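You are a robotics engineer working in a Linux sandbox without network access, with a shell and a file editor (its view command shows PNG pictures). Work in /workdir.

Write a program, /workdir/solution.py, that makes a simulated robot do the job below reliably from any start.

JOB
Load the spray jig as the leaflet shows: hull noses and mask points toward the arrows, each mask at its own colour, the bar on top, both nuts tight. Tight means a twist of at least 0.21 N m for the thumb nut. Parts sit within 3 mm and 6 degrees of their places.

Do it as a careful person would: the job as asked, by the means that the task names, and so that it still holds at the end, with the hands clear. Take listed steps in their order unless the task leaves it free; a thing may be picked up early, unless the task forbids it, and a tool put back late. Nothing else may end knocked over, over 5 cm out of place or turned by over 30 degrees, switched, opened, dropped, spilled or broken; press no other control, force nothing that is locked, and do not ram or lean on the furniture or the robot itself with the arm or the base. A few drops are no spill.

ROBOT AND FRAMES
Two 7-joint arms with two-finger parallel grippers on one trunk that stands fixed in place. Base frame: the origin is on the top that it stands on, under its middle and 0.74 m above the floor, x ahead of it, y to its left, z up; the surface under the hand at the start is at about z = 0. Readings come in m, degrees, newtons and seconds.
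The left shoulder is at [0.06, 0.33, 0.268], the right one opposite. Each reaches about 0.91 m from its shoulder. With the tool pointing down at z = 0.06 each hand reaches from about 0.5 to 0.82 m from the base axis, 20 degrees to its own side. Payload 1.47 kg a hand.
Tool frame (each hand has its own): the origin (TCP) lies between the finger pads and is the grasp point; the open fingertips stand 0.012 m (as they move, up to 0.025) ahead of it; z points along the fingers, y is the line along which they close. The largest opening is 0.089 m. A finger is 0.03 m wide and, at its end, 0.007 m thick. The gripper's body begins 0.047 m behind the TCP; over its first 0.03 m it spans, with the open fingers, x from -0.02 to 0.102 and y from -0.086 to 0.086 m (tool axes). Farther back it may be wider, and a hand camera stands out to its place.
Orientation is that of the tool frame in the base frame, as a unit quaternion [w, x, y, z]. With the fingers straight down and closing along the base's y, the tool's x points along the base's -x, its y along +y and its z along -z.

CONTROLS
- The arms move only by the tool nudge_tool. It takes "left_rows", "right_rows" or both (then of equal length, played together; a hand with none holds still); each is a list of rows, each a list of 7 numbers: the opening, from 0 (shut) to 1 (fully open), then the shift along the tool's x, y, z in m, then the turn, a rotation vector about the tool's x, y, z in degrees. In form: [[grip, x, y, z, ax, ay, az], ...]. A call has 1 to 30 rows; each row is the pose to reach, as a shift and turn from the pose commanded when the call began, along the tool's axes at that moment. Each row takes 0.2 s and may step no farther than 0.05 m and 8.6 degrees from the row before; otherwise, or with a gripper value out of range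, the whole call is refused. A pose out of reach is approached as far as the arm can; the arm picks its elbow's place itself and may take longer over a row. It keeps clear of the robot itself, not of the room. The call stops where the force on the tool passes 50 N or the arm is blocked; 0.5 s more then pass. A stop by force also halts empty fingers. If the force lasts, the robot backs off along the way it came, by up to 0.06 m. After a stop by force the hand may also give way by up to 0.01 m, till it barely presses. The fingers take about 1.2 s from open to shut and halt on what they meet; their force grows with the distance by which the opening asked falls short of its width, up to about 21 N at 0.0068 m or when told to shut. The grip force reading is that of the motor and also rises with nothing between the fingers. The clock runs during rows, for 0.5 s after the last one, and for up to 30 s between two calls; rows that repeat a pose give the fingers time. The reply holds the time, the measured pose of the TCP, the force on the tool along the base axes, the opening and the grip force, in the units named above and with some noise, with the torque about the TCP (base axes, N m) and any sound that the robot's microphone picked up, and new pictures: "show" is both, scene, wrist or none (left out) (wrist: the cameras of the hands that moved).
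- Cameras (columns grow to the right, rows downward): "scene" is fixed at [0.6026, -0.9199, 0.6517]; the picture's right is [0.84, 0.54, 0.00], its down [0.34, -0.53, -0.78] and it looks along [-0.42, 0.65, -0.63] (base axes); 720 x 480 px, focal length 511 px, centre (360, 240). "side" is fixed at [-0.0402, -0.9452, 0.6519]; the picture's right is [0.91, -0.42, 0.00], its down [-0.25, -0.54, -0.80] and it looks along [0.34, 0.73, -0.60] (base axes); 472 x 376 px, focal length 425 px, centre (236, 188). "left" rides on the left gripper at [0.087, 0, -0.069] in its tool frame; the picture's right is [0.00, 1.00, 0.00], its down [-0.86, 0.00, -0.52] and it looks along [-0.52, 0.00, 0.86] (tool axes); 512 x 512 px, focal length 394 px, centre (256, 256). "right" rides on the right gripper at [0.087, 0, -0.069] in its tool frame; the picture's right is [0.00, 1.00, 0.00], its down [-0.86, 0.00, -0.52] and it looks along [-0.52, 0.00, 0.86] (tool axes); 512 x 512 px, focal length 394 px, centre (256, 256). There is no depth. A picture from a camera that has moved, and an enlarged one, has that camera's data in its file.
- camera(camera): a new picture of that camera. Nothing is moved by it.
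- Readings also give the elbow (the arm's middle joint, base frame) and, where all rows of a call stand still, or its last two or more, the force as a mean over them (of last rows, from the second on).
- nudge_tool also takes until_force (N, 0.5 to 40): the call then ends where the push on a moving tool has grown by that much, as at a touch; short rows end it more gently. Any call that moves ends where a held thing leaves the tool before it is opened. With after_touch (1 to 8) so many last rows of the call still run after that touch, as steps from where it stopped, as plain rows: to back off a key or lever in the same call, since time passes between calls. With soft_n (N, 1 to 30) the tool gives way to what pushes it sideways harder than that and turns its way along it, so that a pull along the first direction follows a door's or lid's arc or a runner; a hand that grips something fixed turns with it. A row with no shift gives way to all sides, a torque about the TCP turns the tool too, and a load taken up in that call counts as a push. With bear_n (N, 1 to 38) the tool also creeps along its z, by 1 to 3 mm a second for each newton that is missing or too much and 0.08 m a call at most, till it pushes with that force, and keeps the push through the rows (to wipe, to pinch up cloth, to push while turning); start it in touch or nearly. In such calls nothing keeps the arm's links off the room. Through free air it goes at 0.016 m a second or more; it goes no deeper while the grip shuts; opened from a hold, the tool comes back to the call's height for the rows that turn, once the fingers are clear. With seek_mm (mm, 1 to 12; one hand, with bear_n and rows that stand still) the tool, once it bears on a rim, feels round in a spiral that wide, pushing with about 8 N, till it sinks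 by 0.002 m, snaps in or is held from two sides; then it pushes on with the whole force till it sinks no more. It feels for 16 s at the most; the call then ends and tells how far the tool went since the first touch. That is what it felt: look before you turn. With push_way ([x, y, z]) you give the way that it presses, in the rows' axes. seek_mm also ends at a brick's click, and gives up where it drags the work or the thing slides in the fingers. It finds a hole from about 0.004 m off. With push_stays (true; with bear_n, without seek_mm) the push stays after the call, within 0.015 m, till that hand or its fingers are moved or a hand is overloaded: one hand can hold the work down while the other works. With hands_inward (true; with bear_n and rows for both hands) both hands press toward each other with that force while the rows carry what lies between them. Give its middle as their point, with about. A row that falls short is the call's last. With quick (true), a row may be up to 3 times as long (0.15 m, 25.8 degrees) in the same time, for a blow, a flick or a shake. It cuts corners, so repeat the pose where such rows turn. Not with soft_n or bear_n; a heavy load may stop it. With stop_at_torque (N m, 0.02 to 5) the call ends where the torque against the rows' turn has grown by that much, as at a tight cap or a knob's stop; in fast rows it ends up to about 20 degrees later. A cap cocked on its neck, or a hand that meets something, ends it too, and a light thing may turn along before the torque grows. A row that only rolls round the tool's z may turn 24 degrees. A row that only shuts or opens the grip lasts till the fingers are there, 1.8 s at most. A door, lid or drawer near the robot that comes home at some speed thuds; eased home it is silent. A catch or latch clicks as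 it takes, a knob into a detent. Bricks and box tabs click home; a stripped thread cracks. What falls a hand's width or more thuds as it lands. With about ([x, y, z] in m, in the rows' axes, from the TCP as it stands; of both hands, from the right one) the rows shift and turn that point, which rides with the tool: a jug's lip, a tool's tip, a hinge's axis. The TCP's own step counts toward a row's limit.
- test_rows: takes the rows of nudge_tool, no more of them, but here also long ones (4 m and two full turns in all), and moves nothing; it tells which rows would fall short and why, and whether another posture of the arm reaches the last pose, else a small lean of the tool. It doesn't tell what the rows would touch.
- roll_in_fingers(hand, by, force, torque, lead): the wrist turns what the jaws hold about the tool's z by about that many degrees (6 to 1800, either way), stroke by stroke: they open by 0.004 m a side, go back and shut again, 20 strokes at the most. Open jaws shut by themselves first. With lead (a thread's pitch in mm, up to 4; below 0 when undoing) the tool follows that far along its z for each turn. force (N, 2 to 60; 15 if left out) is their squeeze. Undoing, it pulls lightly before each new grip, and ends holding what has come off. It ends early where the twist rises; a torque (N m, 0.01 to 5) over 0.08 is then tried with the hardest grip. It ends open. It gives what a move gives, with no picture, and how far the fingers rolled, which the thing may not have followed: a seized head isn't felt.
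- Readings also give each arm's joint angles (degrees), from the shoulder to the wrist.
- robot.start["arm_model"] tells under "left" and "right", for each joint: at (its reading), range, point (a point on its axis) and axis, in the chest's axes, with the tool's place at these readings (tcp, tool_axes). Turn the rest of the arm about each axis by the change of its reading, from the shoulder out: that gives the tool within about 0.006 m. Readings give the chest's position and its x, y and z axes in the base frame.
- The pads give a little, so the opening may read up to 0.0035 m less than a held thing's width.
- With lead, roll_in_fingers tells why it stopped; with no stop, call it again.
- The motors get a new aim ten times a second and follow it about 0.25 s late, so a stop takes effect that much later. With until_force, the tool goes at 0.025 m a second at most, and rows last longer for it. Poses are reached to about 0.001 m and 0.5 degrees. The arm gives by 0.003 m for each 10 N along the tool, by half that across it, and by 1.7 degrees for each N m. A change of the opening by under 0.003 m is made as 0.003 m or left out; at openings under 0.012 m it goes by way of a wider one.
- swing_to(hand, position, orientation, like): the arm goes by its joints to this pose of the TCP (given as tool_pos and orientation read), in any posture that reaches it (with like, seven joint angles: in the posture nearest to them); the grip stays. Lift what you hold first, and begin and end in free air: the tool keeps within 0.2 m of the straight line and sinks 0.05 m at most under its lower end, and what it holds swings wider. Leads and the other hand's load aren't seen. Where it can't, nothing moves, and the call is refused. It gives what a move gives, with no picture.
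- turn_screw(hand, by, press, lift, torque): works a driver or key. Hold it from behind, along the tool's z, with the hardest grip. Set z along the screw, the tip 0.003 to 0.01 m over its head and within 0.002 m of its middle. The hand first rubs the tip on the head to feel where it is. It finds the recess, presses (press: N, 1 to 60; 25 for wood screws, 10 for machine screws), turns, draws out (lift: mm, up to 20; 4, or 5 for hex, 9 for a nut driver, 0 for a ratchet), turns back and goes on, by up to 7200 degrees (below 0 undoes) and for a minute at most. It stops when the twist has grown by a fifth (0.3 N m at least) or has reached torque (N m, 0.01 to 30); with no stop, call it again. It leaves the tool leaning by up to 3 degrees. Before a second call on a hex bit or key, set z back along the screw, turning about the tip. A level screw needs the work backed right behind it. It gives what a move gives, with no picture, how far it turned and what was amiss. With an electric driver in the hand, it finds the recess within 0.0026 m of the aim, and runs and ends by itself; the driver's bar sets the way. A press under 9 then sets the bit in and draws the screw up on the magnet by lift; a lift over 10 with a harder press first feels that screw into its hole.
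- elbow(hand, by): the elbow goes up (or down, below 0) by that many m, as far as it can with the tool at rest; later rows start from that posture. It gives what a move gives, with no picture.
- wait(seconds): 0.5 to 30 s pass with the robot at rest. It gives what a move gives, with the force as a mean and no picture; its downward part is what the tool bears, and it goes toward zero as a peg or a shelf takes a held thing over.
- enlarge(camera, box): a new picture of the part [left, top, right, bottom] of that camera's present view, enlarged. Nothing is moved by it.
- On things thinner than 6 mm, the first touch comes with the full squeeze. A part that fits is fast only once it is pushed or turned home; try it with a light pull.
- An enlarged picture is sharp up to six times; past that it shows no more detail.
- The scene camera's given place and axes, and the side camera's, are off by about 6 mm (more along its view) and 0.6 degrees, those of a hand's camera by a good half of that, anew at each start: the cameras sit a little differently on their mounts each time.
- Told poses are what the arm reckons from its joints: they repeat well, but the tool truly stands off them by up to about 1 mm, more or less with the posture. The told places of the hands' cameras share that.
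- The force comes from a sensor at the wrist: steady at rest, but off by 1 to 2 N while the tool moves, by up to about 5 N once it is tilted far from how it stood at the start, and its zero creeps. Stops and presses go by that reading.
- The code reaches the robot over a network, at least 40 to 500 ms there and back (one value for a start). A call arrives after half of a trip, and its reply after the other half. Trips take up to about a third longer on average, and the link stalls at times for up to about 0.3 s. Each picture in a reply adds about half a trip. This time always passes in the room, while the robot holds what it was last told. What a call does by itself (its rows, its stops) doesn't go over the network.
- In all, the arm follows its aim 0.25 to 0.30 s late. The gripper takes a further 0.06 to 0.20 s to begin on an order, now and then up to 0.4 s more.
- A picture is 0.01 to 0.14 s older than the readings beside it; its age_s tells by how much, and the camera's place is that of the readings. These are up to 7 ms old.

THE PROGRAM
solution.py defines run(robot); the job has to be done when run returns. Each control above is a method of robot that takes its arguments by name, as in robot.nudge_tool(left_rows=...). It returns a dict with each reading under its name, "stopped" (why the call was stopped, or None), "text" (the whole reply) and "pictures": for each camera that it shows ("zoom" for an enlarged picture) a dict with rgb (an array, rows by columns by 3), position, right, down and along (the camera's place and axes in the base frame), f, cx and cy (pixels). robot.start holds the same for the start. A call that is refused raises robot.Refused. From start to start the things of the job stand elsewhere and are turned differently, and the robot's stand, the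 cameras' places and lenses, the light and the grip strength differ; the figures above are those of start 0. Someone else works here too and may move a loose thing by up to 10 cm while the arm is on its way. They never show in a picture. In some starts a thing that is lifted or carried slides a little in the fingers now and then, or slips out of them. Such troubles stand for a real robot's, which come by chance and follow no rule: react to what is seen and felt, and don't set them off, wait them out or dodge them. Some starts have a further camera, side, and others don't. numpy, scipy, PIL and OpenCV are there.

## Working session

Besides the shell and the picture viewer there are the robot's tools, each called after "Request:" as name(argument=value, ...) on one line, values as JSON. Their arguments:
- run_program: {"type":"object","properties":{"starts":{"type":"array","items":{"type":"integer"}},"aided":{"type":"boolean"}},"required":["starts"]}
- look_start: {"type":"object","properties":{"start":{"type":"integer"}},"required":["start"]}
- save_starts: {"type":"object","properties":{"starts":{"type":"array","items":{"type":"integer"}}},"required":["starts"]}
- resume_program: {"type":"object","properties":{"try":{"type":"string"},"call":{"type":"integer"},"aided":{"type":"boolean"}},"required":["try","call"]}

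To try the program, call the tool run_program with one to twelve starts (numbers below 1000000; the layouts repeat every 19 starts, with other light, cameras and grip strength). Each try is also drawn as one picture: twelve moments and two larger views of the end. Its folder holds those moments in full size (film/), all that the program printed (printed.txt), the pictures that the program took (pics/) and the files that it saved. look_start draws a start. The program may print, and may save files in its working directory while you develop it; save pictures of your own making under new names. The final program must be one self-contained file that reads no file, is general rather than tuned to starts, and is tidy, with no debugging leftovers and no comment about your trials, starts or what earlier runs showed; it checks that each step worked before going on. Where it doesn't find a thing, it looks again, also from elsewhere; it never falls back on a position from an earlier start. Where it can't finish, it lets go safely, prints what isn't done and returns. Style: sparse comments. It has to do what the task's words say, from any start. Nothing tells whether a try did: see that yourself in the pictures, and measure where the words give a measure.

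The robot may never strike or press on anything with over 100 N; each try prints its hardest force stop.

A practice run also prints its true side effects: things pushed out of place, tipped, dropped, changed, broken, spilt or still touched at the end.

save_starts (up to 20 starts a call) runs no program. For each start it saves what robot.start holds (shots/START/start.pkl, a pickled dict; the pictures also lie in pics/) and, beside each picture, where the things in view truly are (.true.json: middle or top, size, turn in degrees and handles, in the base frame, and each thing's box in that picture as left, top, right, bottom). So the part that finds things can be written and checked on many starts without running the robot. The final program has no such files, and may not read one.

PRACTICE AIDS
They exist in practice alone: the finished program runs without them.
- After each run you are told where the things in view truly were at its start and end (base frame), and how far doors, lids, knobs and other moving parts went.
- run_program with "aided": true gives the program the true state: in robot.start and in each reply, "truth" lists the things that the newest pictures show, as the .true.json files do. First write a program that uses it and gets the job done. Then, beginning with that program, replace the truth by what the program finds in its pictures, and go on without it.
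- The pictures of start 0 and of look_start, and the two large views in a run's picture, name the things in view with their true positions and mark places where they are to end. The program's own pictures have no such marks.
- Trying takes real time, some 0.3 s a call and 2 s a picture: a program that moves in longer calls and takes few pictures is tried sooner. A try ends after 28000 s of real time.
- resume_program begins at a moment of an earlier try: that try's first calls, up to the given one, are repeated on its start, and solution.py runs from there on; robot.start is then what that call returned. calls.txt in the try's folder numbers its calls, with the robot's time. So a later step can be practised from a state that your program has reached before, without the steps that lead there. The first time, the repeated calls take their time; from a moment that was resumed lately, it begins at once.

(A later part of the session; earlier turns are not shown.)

View /workdir/runs/040_start77/film.png

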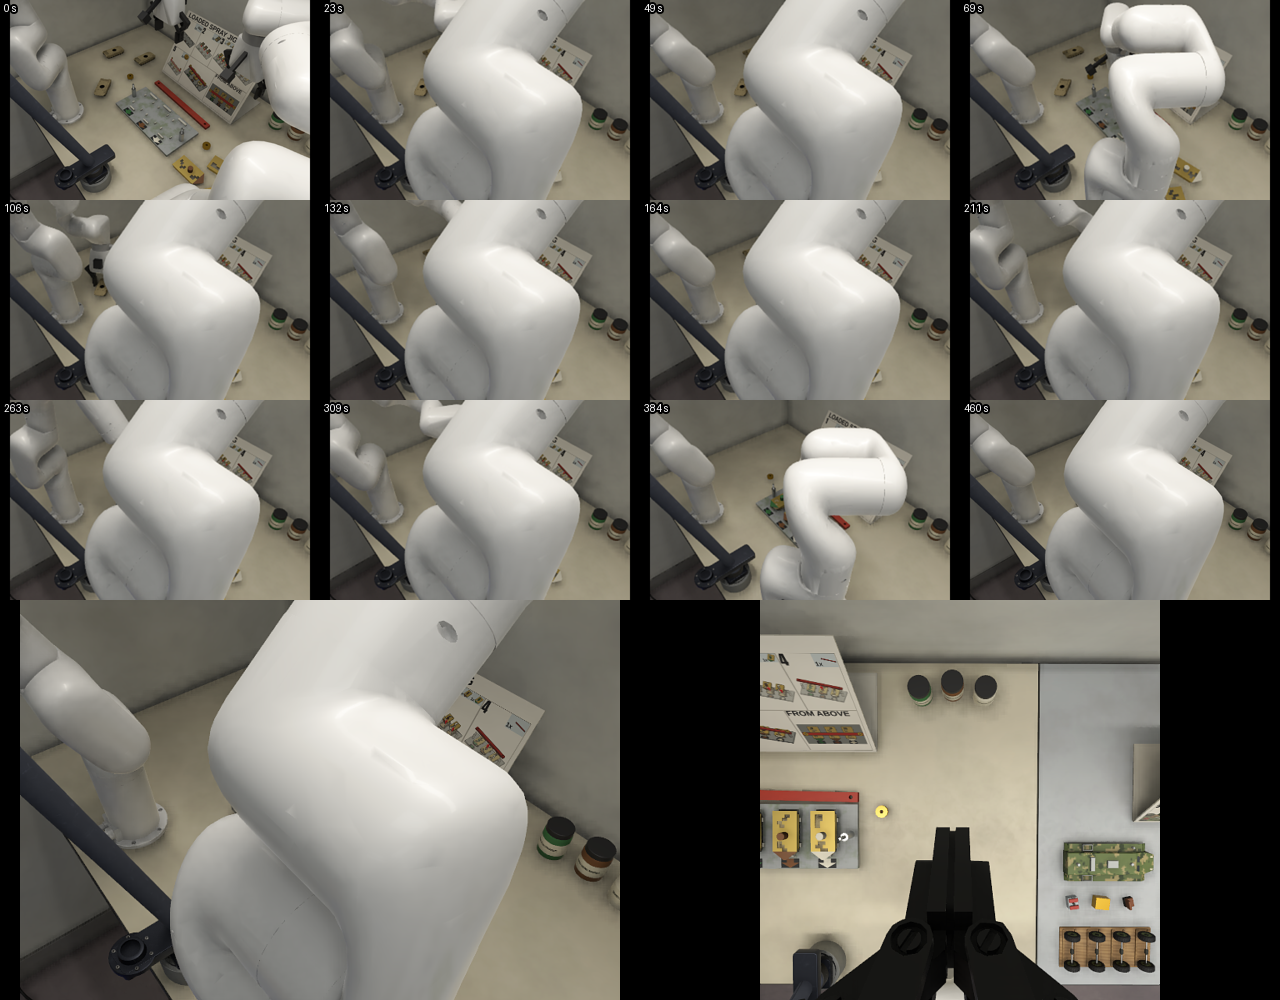

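```bash
cd /workdir && cat src/00_head.py src/10_arm.py src/28_room.py
```

```text
"""Loads the spray jig: three hulls, three masks, the clamp bar and two thumb nuts."""
from copy import copy
from dataclasses import dataclass
from itertools import chain

import cv2
import numpy as np
from scipy.optimize import least_squares
from scipy.spatial.transform import Rotation

MM = 0.001
DEG = np.pi / 180
HANDS = ("left", "right")


class Trouble(Exception):
    """A step did not work; the caller may try it again another way."""


class Halt(Trouble):
    """The robot stopped a move by itself."""


# ---------------------------------------------------------------- frames

def turn_about(axis, angle):
    c, s = np.cos(angle), np.sin(angle)
    i, j = (axis + 1) % 3, (axis + 2) % 3
    m = np.zeros(np.shape(angle) + (3, 3))
    m[..., axis, axis] = 1
    m[..., i, i], m[..., i, j], m[..., j, i], m[..., j, j] = c, -s, s, c
    return m


def ry(angle):
    return turn_about(1, angle)


def rz(angle):
    return turn_about(2, angle)


def frame(place=(0, 0, 0), axes=None):
    m = np.eye(4)
    m[:3, 3] = place
    if axes is not None:
        m[:3, :3] = axes
    return m


def flat(x, y, yaw=0.0, z=0.0):
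    return frame((x, y, z), rz(yaw))


def small(six):
    return frame(six[:3], Rotation.from_rotvec(six[3:]).as_matrix())


def six_of(m):
    return np.r_[m[:3, 3], Rotation.from_matrix(m[:3, :3]).as_rotvec()]


def inv(m):
    return frame(-m[:3, :3].T @ m[:3, 3], m[:3, :3].T)


def carry(m, points):
    return np.asarray(points) @ m[:3, :3].T + m[:3, 3]


def raised(m, dz):
    return frame((0, 0, dz)) @ m


def yaw_of(m):
    return np.arctan2(m[1, 0], m[0, 0])


def tilt_of(m):
    return np.arccos(np.clip(m[2, 2], -1, 1))


def wrap(angle):
    return (angle + np.pi) % (2 * np.pi) - np.pi


def unit(v):
    return v / np.maximum(np.linalg.norm(v, axis=-1, keepdims=True), 1e-12)


def apart(a, b):
    """Distance and angle between two frames."""
    d = six_of(inv(a) @ b)
    return np.linalg.norm(d[:3]), np.linalg.norm(d[3:])


def fingers_down(x, y, z, yaw):
    """Tool frame with its x, the camera's side, toward yaw."""
    return frame((x, y, z), rz(yaw) @ np.diag([1.0, -1.0, -1.0]))


def other_hand(hand):
    return HANDS[hand == "left"]

# ---------------------------------------------------------------- the arms' shape and reach

FULL_OPENING = 0.0888
FINGERS = slice(8, None)

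# Outline of the left arm in mm, link by link, as radius and polyline; the right arm mirrors it.
LINKS = (
    (50, ((0, 0, 0), (0, -95, 0), (0, -85, 100), (0, 0, 172))),
    (49, ((0, 0, 172), (0, -20, 232), (52, -20, 293))),
    (48, ((0, -20, 0), (0, 85, 0), (-70, 85, 40), (-77, 80, 115), (-77, 0, 130), (-77, 0, 170))),
    (39, ((0, 0, -170), (0, 65, -70), (0, 70, 0))),
    (43, ((0, 60, 0), (0, -15, 0), (-76, 0, 0), (-76, 0, 105))),
)


def beads(radius, line, spacing):
    line = np.array(line, float)
    out = [line[:1]]
    for a, b in zip(line, line[1:]):
        out.append(np.linspace(a, b, int(np.ceil(np.linalg.norm(b - a) / spacing)) + 1)[1:])
    out = np.vstack(out)
    return np.c_[out, np.full(len(out), radius)] * MM


def tip_reach(opening):
    """How far the fingertips stand ahead of the TCP."""
    return np.sqrt(0.055 ** 2 - max(0.0, opening / 2 - 0.009) ** 2) - 0.030


def hand_balls(opening):
    w, tip = opening / 2 / MM, tip_reach(opening) / MM
    parts = [beads(27, ((0, -26, -72), (0, 26, -72)), 30), beads(31, ((0, -20, -110), (0, 20, -110)), 40),
             beads(20, ((-32, 0, -88),), 1), beads(19, ((85, 0, -72),), 1), beads(10, ((58, 0, -90),), 1)]
    for s in (-1, 1):
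        parts.append(beads(8, ((0, s * (w + 14), tip - 44), (0, s * (47 + 0.73 * w), 1.95 * tip - 92)), 10))
        parts += [beads(7, ((x, s * (w + 3), tip - 7), (x, s * (w + 6), tip - 37)), 15) for x in (-9, 9)]
    return np.vstack(parts)


class Arm:
    """Kinematics of one arm, for many postures at a time."""

    def __init__(self, start, hand):
        model = start["arm_model"][hand]
        chest = frame(start["chest position"])
        moved, points, axes = np.eye(4), [], []
        for at, point, axis in zip(model["at"], np.array(model["point"]), np.array(model["axis"])):
            points.append(carry(chest @ moved, point))
            axes.append(moved[:3, :3] @ axis)
            back = Rotation.from_rotvec(-unit(axis) * at * DEG).as_matrix()
            moved = moved @ frame(point - back @ point, back)
        tcp = carry(chest @ moved, model["tcp"])
        self.sign = np.sign(np.sum(axes, axis=1))
        self.rest = np.round(moved[:3, :3] @ np.array(model["tool_axes"]).T)
        self.sense = self.sign[6] * self.rest[2, 2]
        self.shoulder = points[1]
        self.upper, self.fore, self.hand = (
            v * (1, 0, 1) for v in (points[3] - points[1], points[5] - points[3], tcp - points[5]))
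        self.low, self.high = np.array(model["range"]).T * DEG
        side = np.sign(self.shoulder[1])
        self.links = [beads(r, line, 45) * (1, side, 1, 1) for r, line in LINKS]
        self.column = beads(50, ((0, 0, 25), (0, 0, 230)), 35) + np.r_[self.shoulder[:2], 0, 0]

    def chain(self, q):
        """Origins and axes of the five links and of the tool."""
        t = np.atleast_2d(q) * self.sign
        m2 = rz(t[:, 0]) @ ry(t[:, 1])
        m3 = m2 @ rz(t[:, 2])
        m4 = m3 @ ry(t[:, 3])
        m5 = m4 @ rz(t[:, 4])
        m6 = m5 @ ry(t[:, 5])
        shoulder = np.broadcast_to(self.shoulder, (len(t), 3))
        elbow = shoulder + m3 @ self.upper
        wrist = elbow + m4 @ self.fore
        return ((shoulder, shoulder, elbow, wrist, wrist, wrist + m6 @ self.hand),
                (m2, m3, m4, m5, m6, m6 @ rz(t[:, 6]) @ self.rest))

    def tool(self, q):
        places, axes = self.chain(q)
        return frame(places[-1][0], axes[-1][0])

    def balls(self, q, hand):
        """Balls that cover each link and the hand."""
        return [np.concatenate([p[:, None] + b[:, :3] @ m.transpose(0, 2, 1),
                                np.broadcast_to(b[:, 3:], (len(p), len(b), 1))], axis=2)
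                for p, m, b in zip(*self.chain(q), self.links + [hand])]

    def jacobian(self, q):
        (s, _, e, w, _, p), (m2, m3, m4, m5, m6, tool) = self.chain(q)
        up = np.broadcast_to((0.0, 0.0, 1.0), s.shape)
        axes = np.stack([up, m2[..., 1], m3[..., 2], m4[..., 1], m5[..., 2], m6[..., 1], m6[..., 2]], 1)
        axes = axes * self.sign[:, None]
        levers = p[:, None] - np.stack([s, s, s, e, w, w, p], 1)
        return np.concatenate([np.cross(axes, levers), 0.3 * axes], 2).transpose(0, 2, 1), p, tool

    def follow(self, q, target, steps=8):
        """Postures reached by the least joint motion to a tool frame, and whether they got there."""
        q = np.array(np.atleast_2d(q))
        for left in [*range(steps, 0, -1), 1, 1]:
            j, p, tool = self.jacobian(q)
            spin = Rotation.from_matrix(target[:3, :3] @ tool.transpose(0, 2, 1)).as_rotvec()
            miss = np.c_[target[:3, 3] - p, 0.3 * spin]
            pull = np.linalg.solve(j @ j.transpose(0, 2, 1) + 1e-5 * np.eye(6), miss[..., None] / left)
            q += np.clip((j.transpose(0, 2, 1) @ pull)[..., 0], -0.4, 0.4)
        return q, np.linalg.norm(miss, axis=1) < MM

    def upright(self, q, height):
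        """The nearest postures that hold the fingers straight down, at height or above it."""
        q = np.array(np.atleast_2d(q))
        for _ in range(6):
            j, p, tool = self.jacobian(q)
            j, miss = j[:, 2:5], np.c_[np.maximum(0, height - p[:, 2]), -0.3 * tool[:, 1, 2], 0.3 * tool[:, 0, 2]]
            pull = np.linalg.solve(j @ j.transpose(0, 2, 1) + 1e-4 * np.eye(3), miss[..., None])
            q += np.clip((j.transpose(0, 2, 1) @ pull)[..., 0], -0.4, 0.4)
        return q

    def ease(self, q):
        """How far postures are from losing a direction of motion."""
        return np.linalg.svd(self.jacobian(q)[0], compute_uv=False)[:, -1]

    def play(self, q):
        return np.minimum(q - self.low, self.high - q).min(-1)

    def postures(self, target, step=5 * DEG):
        """All postures that reach a tool frame, sampled over the last joint."""
        t7 = np.arange(self.low[6], self.high[6], step)
        m6 = target[:3, :3] @ self.rest.T @ rz(-t7)
        span = target[:3, 3] - m6 @ self.hand - self.shoulder
        u, v = np.linalg.norm(self.upper), np.linalg.norm(self.fore)
        cos = ((span ** 2).sum(1) - u * u - v * v) / (2 * u * v)
        t7, m6, span, cos = (a[np.abs(cos) < 1] for a in (t7, m6, span, cos))
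        t4 = np.arccos(cos) + np.arctan2(*self.upper[::2]) - np.arctan2(*self.fore[::2])
        inner, span = unit(self.upper + ry(t4) @ self.fore), unit(span)
        y = np.broadcast_to((0.0, 1.0, 0.0), inner.shape)
        own = np.stack([inner, y, np.cross(inner, y)], 1)
        e1 = unit(np.cross((1e-4, 0, 1), span))
        e2 = np.cross(span, e1)
        fore = (own @ ry(t4))[..., 2]
        k0, k1, k2 = ((m6[..., 1] * e).sum(1) for e in (span, e1, e2))
        cos = -fore[:, 0] * k0 / (fore[:, 2] * np.hypot(k1, k2) + 1e-12)
        found = []
        for way in (-1, 1):
            swivel = (np.arctan2(-k1, k2) + way * np.arccos(np.clip(cos, -1, 1)))[:, None]
            across = np.cos(swivel) * e1 + np.sin(swivel) * e2
            m3 = np.stack([span, across, np.cross(span, across)], 2) @ own
            m = (m3 @ ry(t4)).transpose(0, 2, 1) @ m6
            t5, t6 = np.arctan2(-m[:, 0, 1], m[:, 1, 1]), np.arctan2(-m[:, 2, 0], m[:, 2, 2])
            for s in (-1, 1):
                t = np.c_[np.arctan2(s * m3[:, 1, 2], s * m3[:, 0, 2]), s * np.arccos(np.clip(m3[:, 2, 2], -1, 1)),
                          np.arctan2(s * m3[:, 2, 1], -s * m3[:, 2, 0]), t4, t5, t6, t7]
                found.append(t[np.abs(cos) < 1] * self.sign)
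        q = np.vstack(found)
        return q[self.play(q) > 0]


# ---------------------------------------------------------------- free space and paths

TRUNK = np.vstack([beads(45, ((-50, 0, 100), (-90, 0, 850)), 60), beads(55, ((0, 0, 15),), 1),
                   beads(30, ((-110, 0, 80), (45, 0, 80)), 30)])


def ball_gap(a, b):
    p, q = a[..., :3], np.swapaxes(b[..., :3], -1, -2)
    square = (p * p).sum(-1)[..., None] + (q * q).sum(-2)[..., None, :] - 2 * p @ q
    return (np.sqrt(np.maximum(square, 0)) - a[..., :, None, 3] - b[..., None, :, 3]).min((-1, -2))


def box_gap(balls, boxes):
    gap = np.full(len(balls), np.inf)
    for place, half in boxes:
        out = np.abs(carry(inv(place), balls[..., :3])) - half
        d = np.linalg.norm(np.maximum(out, 0), axis=-1) + np.minimum(out.max(-1), 0)
        gap = np.minimum(gap, (d - balls[..., 3]).min(1))
    return gap


def crowding(gap, least=0.0):
    """The cost of passing something closely."""
    return np.where(gap > least, 200 * np.maximum(0, 0.012 - gap), np.inf)


class Space:
    """What one arm must keep clear of: tall boxes in the room, the rest of the robot, and itself."""

    def __init__(self, arm, boxes, others, columns, hand):
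        self.arm, self.boxes, self.others, self.columns, self.hand = arm, boxes, others, columns, hand

    def gaps(self, q, floor=-1.0):
        """Spare clearance of the hand in the room, of the arm, and beyond what the robot keeps from itself."""
        q = np.atleast_2d(q)
        if len(q) > 128 or not len(q):
            return np.hstack([np.zeros((3, 0))] + [self.gaps(q[i:i + 128], floor) for i in range(0, len(q), 128)])
        root, upper, elbow, fore, wrist, hand = self.arm.balls(q, self.hand)
        links = np.concatenate([root, upper, elbow, fore, wrist], 1)
        outer = np.concatenate([fore, wrist, hand], 1)
        arm = [box_gap(links, self.boxes) - 0.012, 0.5 * (self.arm.play(q) - 3 * DEG),
               (links[..., 2] - links[..., 3]).min(1) - 0.1, (hand[..., 2] - hand[..., 3]).min(1) - floor,
               ball_gap(elbow, self.arm.column), ball_gap(outer, root),
               ball_gap(hand, np.concatenate([upper, elbow], 1)), ball_gap(hand[:, 5:], fore) + 0.005]
        body = [ball_gap(links, self.others) - 0.012, ball_gap(hand, self.others) - 0.012,
                ball_gap(outer, self.columns) - 0.028]
        return np.array([box_gap(hand, self.boxes), np.min(arm, axis=0), np.min(body, axis=0)])

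    def slack(self, q, floor):
        return (self.gaps(q, floor) - ((0.006,), (0,), (0,))).min(0)

    def strain(self, q):
        """How undesirable postures are; infinite where they collide."""
        hand, arm, body = self.gaps(q)
        cost = crowding(hand) + 120 * np.maximum(0, 0.035 - arm) + 1.5 * crowding(body + 0.012) + crowding(body, -1)
        cost += 40 * np.maximum(0, 0.09 - self.arm.ease(q)) + 3 * np.maximum(0, 25 * DEG - self.arm.play(q))
        return np.where(arm > 0, cost + 0.25 * (q[:, [0, 2, 4]] ** 2).sum(1), np.inf)

    def trace(self, q, frames):
        """Where postures end up after the tool has gone through frames, and their worst strain on the way."""
        q, worst = np.array(np.atleast_2d(q)), np.zeros(len(np.atleast_2d(q)))
        for target in frames:
            alive = np.flatnonzero(worst < np.inf)
            if not len(alive):
                break
            q[alive], there = self.arm.follow(q[alive], target, 1)
            worst[alive] = np.where(there, np.maximum(worst[alive], self.strain(q[alive])), np.inf)
        return q, worst

    def stands(self, frames):
        """Postures at the first frame from which the tool can go through the rest, where they end, their strain."""
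        q = self.arm.postures(frames[0], 10 * DEG)
        ends, worst = self.trace(q, frames)
        return q[worst < np.inf], ends[worst < np.inf], worst[worst < np.inf]

    def route(self, start, goal, floor, rng, lean=np.pi, tries=300, direct=True):
        """A chain of postures from start to goal whose straight joint moves are free, or None."""
        need = min(0.006, self.slack([start, goal], floor).min() - 0.002)
        ends = [self.arm.tool(q) for q in (start, goal)]
        top = max(end[2, 3] for end in ends)
        lean = min(np.pi, max(lean, *(np.pi - tilt_of(end) + 2 * DEG for end in ends)))

        def free(a, b):
            q = np.linspace(a, b, int(np.abs(b - a).max() / (2.5 * DEG)) + 2)
            return ((self.arm.chain(q)[1][-1][:, 2, 2] <= -np.cos(lean)).all()
                    and all((self.slack(part, floor) > need).all() for part in (q[::5], q)))

        def shortened(path):
            i = 0
            while direct and i < len(path) - 2:
                j = next(j for j in range(len(path) - 1, i, -1) if j == i + 1 or free(path[i], path[j]))
                path, i = path[:i + 1] + path[j:], i + 1
            return path

        if direct and free(start, goal):
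            return [start, goal]
        for lift in (0.01, 0.08, 0.2) if direct else ():
            inner = self.arm.upright(np.linspace(start, goal, 9)[1:-1], top + lift)
            path = [start, *inner, goal]
            if self.slack(inner, floor).min() > need and all(free(a, b) for a, b in zip(path, path[1:])):
                return shortened(path)
        trees = [[(start, None)], [(goal, None)]]
        for n in range(tries):
            aim = start + rng.uniform() * (goal - start) + rng.normal(size=7) * rng.uniform(0.1, 0.9)
            aim = np.clip(aim, self.arm.low, self.arm.high)
            grown = []
            for tree in trees[::1 - 2 * (n % 2)]:
                near = min(tree, key=lambda node: np.linalg.norm(node[0] - aim))
                if not grown:
                    aim = near[0] + (aim - near[0]) * min(1, 0.7 / (np.linalg.norm(aim - near[0]) + 1e-9))
                    aim = self.arm.upright(aim, top)[0] if lean < np.pi else aim
                if not free(near[0], aim):
                    break
                tree.append((aim, near))
                grown.append(tree)
            if len(grown) == 2:
                halves = [[], []]
                for half, tree in zip(halves, trees):
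                    node = tree[-1]
                    while node:
                        half.append(node[0])
                        node = node[1]
                return shortened(halves[0][::-1] + halves[1][1:])
        return None

# ---------------------------------------------------------------- the room

def box(place, corners):
    low, high = corners.min(0), corners.max(0)
    return place @ frame((low + high) / 2), (high - low) / 2


class Room:
    """The table's edges and the tall things on it. Until it is surveyed, all but its near part is barred."""

    def __init__(self):
        self.back, self.left, self.right = 0.64, 0.485, -0.6
        self.leaflet = None
        self.jars = []

    def survey(self, views):
        score, place = search(views, LEAFLET, (0.3, -0.4), (0.7, 0.4), turns=(-0.5, 0.5))[0]
        if score < 0.5:
            raise Trouble("the leaflet isn't in sight")
        view = max(views, key=lambda v: v.shown.mean() - abs(v.camera[1, 3] - place[1, 3]))
        self.leaflet = fit(view, LEAFLET.edges, place, leeway(6, 0.1, 0.01, 2), 0.012).pose
        views = [view.without(self.screen()) for view in views]
        run, along = np.arange(0.3, 0.95, 2 * MM), np.arange(0.1, 0.6, 0.005)
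        self.left, self.right = table_edge(views, 1, run + 0.1, along), table_edge(views, 1, -run - 0.1, along)
        self.back = table_edge(views, 0, run + 0.28, np.arange(-0.8, self.left - 0.02, 0.005))
        self.jars = [place for score, place in search(views, JAR, *self.bounds(0.15), count=5) if score > 0.5]

    def screen(self):
        return [carry(self.leaflet, LEAFLET.corners)]

    def open_at(self, point):
        """Whether a loose thing could lie there."""
        low, high = self.bounds()
        x, y, _ = carry(inv(self.leaflet), point)
        return np.all(low < point[:2]) and np.all(point[:2] < high) and not (0 < x < 0.19 and abs(y) < 0.21)

    def bounds(self, near=-0.04):
        return np.array([near, self.right]), np.array([self.back, self.left])

    def tall(self):
        far = np.array([2, 2, 2.0])
        boxes = [(flat(self.back + 2, 0), far), (flat(0, self.left + 2), far),
                 (flat(0, self.right - 2.15), far * (1, 1, 0.14))]
        if self.leaflet is None:
            return boxes + [(flat(2.42, 0), far * (1, 1, 0.135))]
        card = self.leaflet @ frame(axes=ry(LEAN))
        return boxes + [box(card, grid((-6, 10), (-216, 216), 0, 312)),
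                        box(self.leaflet, grid((100, 193), (-150, 150), 0, 150)),
                        *(box(jar, JAR.corners) for jar in self.jars)]
```

```bash
cd /workdir && cat src/30_rig.py src/25_things.py
```

```text
# ---------------------------------------------------------------- moving the robot

PARK = np.radians([0, -25, 0, 75, 0, 100, 0])
CLEAR, FLOOR = 0.098, 0.088
LEVEL = 20 * DEG
TRAVEL = np.array([1, 1, 1, 1, 1, 1, 0.4])


def between(a, b, step, turn=8 * DEG, first=False):
    """Frames along the straight way from a to b."""
    d = six_of(inv(a) @ b)
    n = int(max(1, np.ceil(np.linalg.norm(d[:3]) / step), np.ceil(np.linalg.norm(d[3:]) / turn)))
    return [a @ small(d * i / n) for i in range(0 if first else 1, n + 1)]


class Rig:
    """The robot, with moves that are planned clear of the room."""

    def __init__(self, robot, room):
        self.robot, self.room, self.state = robot, room, robot.start
        self.arms = {hand: Arm(robot.start, hand) for hand in HANDS}
        self.aim = {hand: self.tool(hand) for hand in HANDS}
        self.grip = dict.fromkeys(HANDS, 1.0)
        self.rng = np.random.default_rng(0)

    def call(self, name, **args):
        try:
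            reply = getattr(self.robot, name)(**args)
        except self.robot.Refused as refusal:
            raise Trouble(f"{name} was refused: {refusal}") from None
        if "left_tool_pos" in reply:
            self.state = reply
        return reply

    def tool(self, hand):
        w, x, y, z = self.state[f"{hand}_orientation"]
        return frame(self.state[f"{hand}_tool_pos"], Rotation.from_quat([x, y, z, w]).as_matrix())

    def joints(self, hand):
        return np.radians(self.state[f"{hand}_joint angles"])

    def width(self, hand):
        return self.state[f"{hand}_width"]

    def gripping(self, hand):
        return self.state[f"{hand}_grasp_force"] > 6

    def picture(self, hand):
        reply = self.call("nudge_tool", **{f"{hand}_rows": [[self.grip[hand], 0, 0, 0, 0, 0, 0]]}, show="wrist")
        return reply["pictures"][hand]

    def space(self, hand, shape=None, other_parked=False):
        other = other_hand(hand)
        balls = self.arms[other].balls(PARK if other_parked else self.joints(other), hand_balls(FULL_OPENING))
        return Space(self.arms[hand], self.room.tall(), np.vstack([TRUNK, np.concatenate(balls, 1)[0]]),
                     np.vstack([arm.column for arm in self.arms.values()]),
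                     hand_balls(self.width(hand)) if shape is None else shape)

    def play(self, hand, frames, **guard):
        """Goes through frames in one call; tells why it was stopped, if it was."""
        steps = [six_of(inv(self.aim[hand]) @ f) for f in frames]
        rows = [[self.grip[hand], *map(float, d[:3]), *map(float, d[3:] / DEG)] for d in steps]
        stopped = self.call("nudge_tool", **{f"{hand}_rows": rows}, **guard)["stopped"]
        # The commanded pose isn't told, so it is tracked and drawn toward the measured one.
        miss = six_of(inv(frames[-1]) @ self.tool(hand))
        share = 1.0 if stopped or "bear_n" in guard or np.linalg.norm(miss[:3]) > 3 * MM else 0.4
        self.aim[hand] = frames[-1] @ small(share * miss)
        return stopped

    def glide(self, hand, *targets, step=0.03, hold=1):
        """Moves through free air along straight lines."""
        frames = [self.aim[hand]]
        for target in targets:
            frames += between(frames[-1], target, step)
        frames = frames[1:] + [targets[-1]] * hold
        for part in np.array_split(np.array(frames), int(np.ceil(len(frames) / 20))):
            stopped = self.play(hand, part)
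            distance, angle = apart(self.tool(hand), part[-1])
            if stopped or distance > 8 * MM or angle > 4 * DEG:
                raise Trouble(stopped or f"the {hand} hand fell short")

    def settle(self, hand, target, distance=0.6 * MM, angle=0.4 * DEG):
        for _ in range(5):
            self.glide(hand, target)
            if np.all(np.less(apart(self.tool(hand), target), (distance, angle))):
                return

    def feel(self, hand, target, force, step=0.005):
        """Creeps toward target till the tool meets something; tells how far short it stopped."""
        frames = between(self.aim[hand], target, max(step, apart(self.aim[hand], target)[0] / 28))
        self.play(hand, frames, until_force=force)
        return self.tool(hand)[2, 3] - target[2, 3]

    def seek(self, hand, width):
        """Bears down and feels round for a hole; tells how far the tool sank."""
        before = self.tool(hand)[2, 3]
        self.play(hand, [self.aim[hand]] * 3, bear_n=8, seek_mm=width)
        return before - self.tool(hand)[2, 3]

    def jaws(self, hand, opening):
        self.grip[hand] = float(np.clip(opening / FULL_OPENING, 0, 1))
        if abs(self.width(hand) - opening) > MM:
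            self.call("nudge_tool", **{f"{hand}_rows": [[self.grip[hand], 0, 0, 0, 0, 0, 0]]})
        return self.width(hand)

    def roll(self, hand, degrees, pitch, twist):
        reply = self.call("roll_in_fingers", hand=hand, by=degrees, lead=pitch, torque=twist, force=30)
        self.aim[hand], self.grip[hand] = self.tool(hand), self.width(hand) / FULL_OPENING
        return reply

    def turn_back(self, hand, target):
        """Rolls the open hand to a frame on its own axis, the way that unwinds the wrist."""
        angle = yaw_of(inv(self.aim[hand]) @ target)
        wrist = self.joints(hand)[6]
        angle = min((angle, angle - np.sign(angle) * 2 * np.pi), key=lambda a: abs(wrist + a * self.arms[hand].sense))
        self.glide(hand, self.aim[hand] @ flat(0, 0, angle / 2), target)

    def swing(self, hand, q):
        target = self.arms[hand].tool(q)
        x, y, z, w = map(float, Rotation.from_matrix(target[:3, :3]).as_quat())
        reply = self.call("swing_to", hand=hand, position=target[:3, 3].tolist(), orientation=[w, x, y, z],
                          like=np.degrees(q).tolist())
        self.aim[hand] = self.tool(hand)
        if reply["stopped"]:
            raise Halt(reply["stopped"])

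    def rise(self, hand):
        """Draws the hand straight up till it is above everything low."""
        balls = hand_balls(self.width(hand))
        lack = CLEAR + 0.006 - (carry(self.tool(hand), balls[:, :3])[:, 2] - balls[:, 3]).min()
        if lack > 0.004:
            self.glide(hand, raised(self.tool(hand), lack), hold=0)

    def travel(self, hand, goal, load=None, any_posture=False):
        """Takes the hand to a posture; a load, given as balls, is kept level."""
        if load is None:
            self.rise(hand)
        shape = hand_balls(self.width(hand)) if load is None else np.vstack([hand_balls(self.width(hand)), load])
        reason = f"no free way for the {hand} arm"
        for attempt in range(5):
            there = np.all(np.less(apart(self.tool(hand), self.arms[hand].tool(goal)), (4 * MM, 2 * DEG)))
            if there and (any_posture or np.abs(goal - self.joints(hand)).max() < 3 * DEG):
                return
            path = self.space(hand, shape).route(self.joints(hand), goal, FLOOR, self.rng,
                                                 np.pi if load is None else LEVEL, direct=attempt == 0)
            if path is None:
                continue
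            try:
                for a, b in zip(path, path[1:]):
                    for q in self.stages(hand, a, b):
                        self.swing(hand, q)
                        if np.abs(q - self.joints(hand)).max() > 25 * DEG:
                            raise Trouble(f"the {hand} arm took another posture")
                return
            except Halt:
                raise
            except Trouble as trouble:
                reason = str(trouble)
        raise Trouble(reason)

    def stages(self, hand, a, b):
        """Splits a straight joint move into swings that keep the tool near a straight line."""
        way = self.arms[hand].chain(np.linspace(a, b, 9))[0][-1]
        bulge = np.linalg.norm(way - np.linspace(way[0], way[-1], 9), axis=1).max()
        if np.abs(b - a).max() < 100 * DEG and bulge < 0.12 and way[:, 2].min() > way[[0, -1], 2].min() - 0.03:
            return [b]
        return self.stages(hand, a, (a + b) / 2) + self.stages(hand, (a + b) / 2, b)

    def park(self, hand):
        self.travel(hand, PARK, any_posture=True)

    def effort(self, hand, q):
        return 0.3 * np.abs(q - self.joints(hand)) @ TRAVEL

    def reach(self, hand, targets):
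        """Takes the empty hand to whichever of the tool frames is easiest."""
        q = np.vstack([self.arms[hand].postures(target, 15 * DEG) for target in targets])
        cost = self.space(hand).strain(q) + self.effort(hand, q)
        if not np.isfinite(cost).any():
            raise Trouble(f"the {hand} hand can't get there")
        self.travel(hand, q[cost.argmin()], any_posture=True)


# ---------------------------------------------------------------- the things, in mm

# Steps in colour from outside an edge to inside it; CHANGE stands for any step.
CHANGE, BRIGHT, DARK, GOLD, RED = (0, 0, 0), (1, 1, 1), (-1, -1, -1), (1, 1, -2.2), (1, -1, -0.3)


def edge(a, b, count, tint=CHANGE, profile=((0, 0),), margin=0.1):
    """Samples of an edge with the thing on its left; profile lists (out, up) steps that may form the skyline."""
    a, b = np.array(a, float), np.array(b, float)
    along = unit(b - a)
    outward = unit(np.array([along[1], -along[0], 0]))
    points = a + np.linspace(margin, 1 - margin, count)[:, None] * (b - a)
    points = np.stack([points + outward * out + (0, 0, up) for out, up in (profile * 3)[:3]], 1)
    return [(points * MM, *(np.tile(v, (count, 1)) for v in (along, outward, tint)))]


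def outline(corners, z, counts, *args, **keys):
    sides = zip(corners, corners[1:] + corners[:1], counts)
    return [e for a, b, count in sides if count for e in edge((*a, z), (*b, z), count, *args, **keys)]


def rim(x, radius, z, count, *args):
    corners = (circle(radius / np.cos(np.pi / count), count, 0)[:, :2] / MM + (x, 0)).tolist()
    return outline(corners, z, [1] * count, *args, margin=0.5)


def joined(edges):
    return [np.concatenate(column) for column in zip(*edges)]


def placed(place, edges):
    profile, along, outward, tint = edges
    return [carry(place, profile), along @ place[:3, :3].T, outward @ place[:3, :3].T, tint]


def oblong(x0, x1, y0, y1):
    return [(x0, y0), (x1, y0), (x1, y1), (x0, y1)]


def grid(xs, ys, *zs):
    return np.array([(x, y, z) for x in xs for y in ys for z in zs], float) * MM


def circle(radius, count, z):
    angles = np.arange(count) * 2 * np.pi / count
    return np.c_[radius * np.cos(angles), radius * np.sin(angles), np.full(count, z)] * MM


def border(x0, x1, half, z, nx, ny):
    return np.vstack([grid(np.linspace(x0, x1, nx + 2)[1:-1], (-half, half), z),
                      grid((x0, x1), np.linspace(-half, half, ny + 2)[1:-1], z)])


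@dataclass(eq=False)
class Kind:
    """How a thing looks: colours at spots, for finding it, and edges, for measuring it."""
    name: str
    spots: list
    edges: list
    corners: np.ndarray
    spacing: float
    cell: float = 2 * MM
    period: float = 2 * np.pi

    @property
    def round(self):
        return self.period < 1

    def leeway(self, across, up, tilt, yaw):
        return leeway(across, up, tilt, 0.01 if self.round else yaw)


NESTS = (-90, 0, 90)
STUD = 148


def jig_edges():
    edges = outline(oblong(-72.5, 82.7, -163.7, 163.7), 14.2, (16, 32, 16, 32), CHANGE,
                    ((0, 0), (1, -1.5), (1, -14)), 0.04)
    for y in NESTS:
        for s in (-1, 1):
            for corners in (((59, 8.9), (69.3, 8.9), (69.3, 22), (59, 22)), ((69.3, 22), (82, 0), (82, 22))):
                corners = [(cx, y + s * cy) for cx, cy in corners][::s]
                edges += outline(corners, 14.2, [3] * len(corners), DARK, margin=0.25)
            for x in (25, -36):
                corners = oblong(x - 5, x + 5, y + s * 28, y + s * 30)[::s]
                edges += outline(corners, 21.7, (0, 1, 3, 1) if s > 0 else (3, 1, 0, 1), BRIGHT, margin=0.3)
        edges += outline(oblong(50.5, 53, y - 14, y + 14), 24.7, (1, 4, 1, 0), BRIGHT, margin=0.3)
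        edges += outline(oblong(-61, -58.5, y - 22, y + 22), 22.6, (1, 0, 1, 6), BRIGHT, margin=0.3)
    return joined(edges)


def hull_edges():
    side = dict(profile=((0, 0), (0, -13.5)))
    return joined(rim(0, 10.6, 21.3, 32, DARK) + edge((-50, -24.8, 19.5), (35, -24.8, 19.5), 16, **side)
                  + edge((35, 24.8, 19.5), (-50, 24.8, 19.5), 16, **side) + edge((48, -15, 13.5), (48, 15, 13.5), 6))


def mask_edges():
    side = ((0, 0), (0, -11))
    return joined(edge((-58, 28.6, 11), (-58, -28.6, 11), 12, GOLD) + edge((38, -28.6, 11), (38, 28.6, 11), 12)
                  + edge((-48, -28.6, 11), (30, -28.6, 11), 14, GOLD, side)
                  + edge((30, 28.6, 11), (-48, 28.6, 11), 14, GOLD, side)
                  + outline([(38, -28.6), (58, -3), (58, 3), (38, 28.6)], 11, (5, 0, 5, 0))
                  + rim(0, 8.85, 28.3, 20, CHANGE, ((0, 0), (0, -17.3))))


def on_card(ys, ups):
    return grid((0,), ys, *ups) @ ry(LEAN).T


LEAN = 30 * DEG
LEAFLET = Kind(
    "leaflet",
    [("paper", 0.25, on_card(np.linspace(-190, 190, 9), (14,))),
     ("paper", 0.25, on_card((-200, 200), (30, 90, 150, 210))),
     ("paper", -0.25, on_card(np.linspace(-190, 190, 9), (-8,))),
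     ("paper", -0.25, on_card((-220, 220), (30, 90, 150, 210)))],
    joined(outline([(0, 210), (0, -210)], 3, (30, 0)) + edge((0, -210, 3), (153, -210, 265), 20)
           + edge((153, -210, 265), (153, 210, 265), 30) + edge((153, 210, 265), (0, 210, 3), 20)),
    np.vstack([on_card((-210, 210), (0, 306)), grid((193,), (-210, 210), 0)]), 0.2, 4 * MM)
JAR = Kind("jar", [("dark", 0.5, circle(18, 8, 72)), ("dark", -0.5, circle(36, 12, 72))],
           [], grid((-28, 28), (-28, 28), 0, 72), 0.05, 3 * MM, 0.01)
JIG = Kind(
    "jig",
    [("steel", 0.35, border(-64, 52, 156, 14, 4, 10)), ("steel", -0.35, border(-84, 94, 175, 7, 5, 10)),
     ("steel", -0.15, grid((66,), [y + d for y in NESTS for d in (-15, 0, 15)], 14)),
     ("steel", 0.15, grid((-48,), [y + d for y in NESTS for d in (-15, 0, 15)], 14))],
    jig_edges(), grid((-74, 84), (-165, 165), 0, 25), 0.2, 4 * MM)
HULL = Kind(
    "hull",
    [("dark", 0.25, circle(6, 6, 21)), ("sand", 0.35, grid((-46, -32, -18, 18, 30, 41), (-18, 0, 18), 20)),
     ("sand", -0.3, border(-63, 56, 33, 10, 6, 3)),
     ("rough", 0.15, grid((-48, -44, -40), (-12, -6, 0, 6, 12), 20)),
     ("rough", -0.15, grid((32, 36, 40), (-12, -6, 0, 6, 12), 20))],
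    hull_edges(), grid((-56, 48), (-25, 25), 0, 22), 0.045)
MASKS = {colour: Kind(
    f"{colour} mask",
    [("gold", 0.3, border(-53, 33, 23, 11, 5, 4)), ("gold", -0.25, border(-66, 45, 37, 6, 5, 4)),
     (colour, 0.2, grid((44,), (-10, 0, 10), 11)), (colour, 0.25, circle(5, 6, 29))],
    mask_edges(), grid((-58, 58), (-29, 29), 0, 12), 0.05) for colour in ("green", "brown", "white")}
BAR = Kind(
    "bar",
    [("red", 0.4, grid(np.linspace(-130, 130, 8), (-6, 6), 12)), ("red", 0.1, grid((-159, 159), (-6, 6), 12)),
     ("red", -0.4, grid(np.linspace(-150, 150, 8), (-21, 21), 6)), ("red", -0.1, grid((-173, 173), (-6, 6), 6))],
    joined(outline(oblong(-165, 165, -12, 12), 12, (50, 5, 50, 5), RED, ((0, 0), (0, -12)), 0.1)
           + rim(STUD, 4.9, 12, 16, (-1, 0, 0)) + rim(-STUD, 4.9, 12, 16, (-1, 0, 0))),
    grid((-165, 165), (-12, 12), 0, 12), 0.1, 3 * MM, np.pi)
NUT = Kind(
    "nut", [("gold", 0.5, circle(10, 8, 15)), ("gold", -0.5, circle(24, 12, 7))],
    joined(rim(0, 14.75, 15, 25) + rim(0, 14.75, 15, 23, CHANGE, ((0, 0), (0, -10)))
           + rim(0, 4.15, 15, 24, (-1, -1, 0))),
    grid((-15, 15), (-15, 15), 0, 15), 0.028, 1.5 * MM, 0.01)
UPTURNED = Kind(
    "upturned nut", [("gold", 0.5, circle(12, 8, 10)), ("gold", -0.5, circle(21, 12, 5))],
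    joined(rim(0, 14.75, 10, 25) + rim(0, 14.75, 10, 17, CHANGE, ((0, 0), (0, -10))) + rim(0, 8.85, 15, 14)
           + rim(0, 4.9, 15, 16, (-1, -1, 0))),
    NUT.corners, 0.028, 1.5 * MM, 0.01)
STUD_TIP = joined(rim(0, 4, 82, 24, (-1, 1, 1), ((0, 0), (0, -13.5))))
STUDS = [grid((-4, 4), (y - 4, y + 4), 0, 82) for y in (-STUD, STUD)]
FIXTURES = [grid((-73, 83), (-164, 164), 0, 14), *STUDS,
            *(grid((-10, 10), (y - 10, y + 10), 0, 56) for y in (-STUD, STUD)),
            *(grid((x - 3, x + 3), (y - 22, y + 22), 0, 24) for x in (-60, 52) for y in NESTS),
            *(grid((x - 5, x + 5), (y - 30, y + 30), 0, 21) for x in (-36, 25) for y in NESTS)]


@dataclass(eq=False)
class Handling:
    """How a part is held and put in place."""
    grips: list
    width: float
    opening: float
    release: float
    depth: float
    trials: tuple
    peek: float = 0.0
    seek: float = 0.0


def grip_at(x, z, yaw, pitch=0):
    return frame((x * MM, 0, z * MM), ry(pitch * DEG)) @ fingers_down(0, 0, 0, yaw * DEG)


# Grips are tool frames in the part's frame, each with a cost; trials are the aims tried in turn, in mm.
AROUND = ((0, 0), (0, 0), (1.2, 0), (-1.2, 0), (0, 1.2), (0, -1.2))
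BY_SIDES = Handling(
    [(cost + abs(pitch) / 5, grip_at(x, z + abs(pitch) / 6, yaw, pitch)) for pitch in (0, -18, 18)
     for x, z, cost in ((-14, 31.8, 0), (0, 31.8, 1), (14, 33.5, 2.5), (-30, 33.5, 3), (-14, 38, 8))
     for yaw in (0, 180)],
    0.0497, 0.062, 0.056, 0.011, AROUND)
BY_KNOB = Handling([(0.5 * (yaw % 90 > 0), grip_at(0, 39.3, yaw)) for yaw in range(0, 360, 45)],
                   0.018, 0.036, 0.03, 0.011, AROUND)
BY_MIDDLE = Handling([(0, grip_at(0, 26.5, yaw)) for yaw in (0, 180)], 0.024, 0.035, 0.034, 0.027,
                     ((0, 0), (0, 0), (3, 0), (-3, 0)), peek=0.1, seek=4)
BY_RIM = Handling([(0, grip_at(0, 27.1, yaw)) for yaw in range(0, 360, 60)], 0.0295, 0.044, 0.044, 0.008,
                  AROUND[:4], seek=3)
BY_COLLAR = Handling([(0, grip_at(0, 35.7, yaw)) for yaw in range(0, 360, 60)], 0.018, 0.032, 0.032, 0.0, ())


class Part:
    """A thing to load: its pose if known, the tool's frame in it while held, its pose in the jig once in place."""

    def __init__(self, kind, handling):
        self.kind, self.handling = kind, handling
        self.pose = self.grip = self.seat = None

    def outline(self):
        return carry(self.pose, self.kind.corners)

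    def balls(self, grip):
        """Balls that cover it, in the tool's frame."""
        low, high = self.kind.corners.min(0), self.kind.corners.max(0)
        xs, ys = (np.linspace(a + 0.009, b - 0.009, int((b - a) / 0.03) + 2) for a, b in zip(low[:2], high[:2]))
        centres = carry(inv(grip), floor_grid(xs, ys, 0.011).reshape(-1, 3))
        return np.c_[centres, np.full(len(centres), 0.013)]
```

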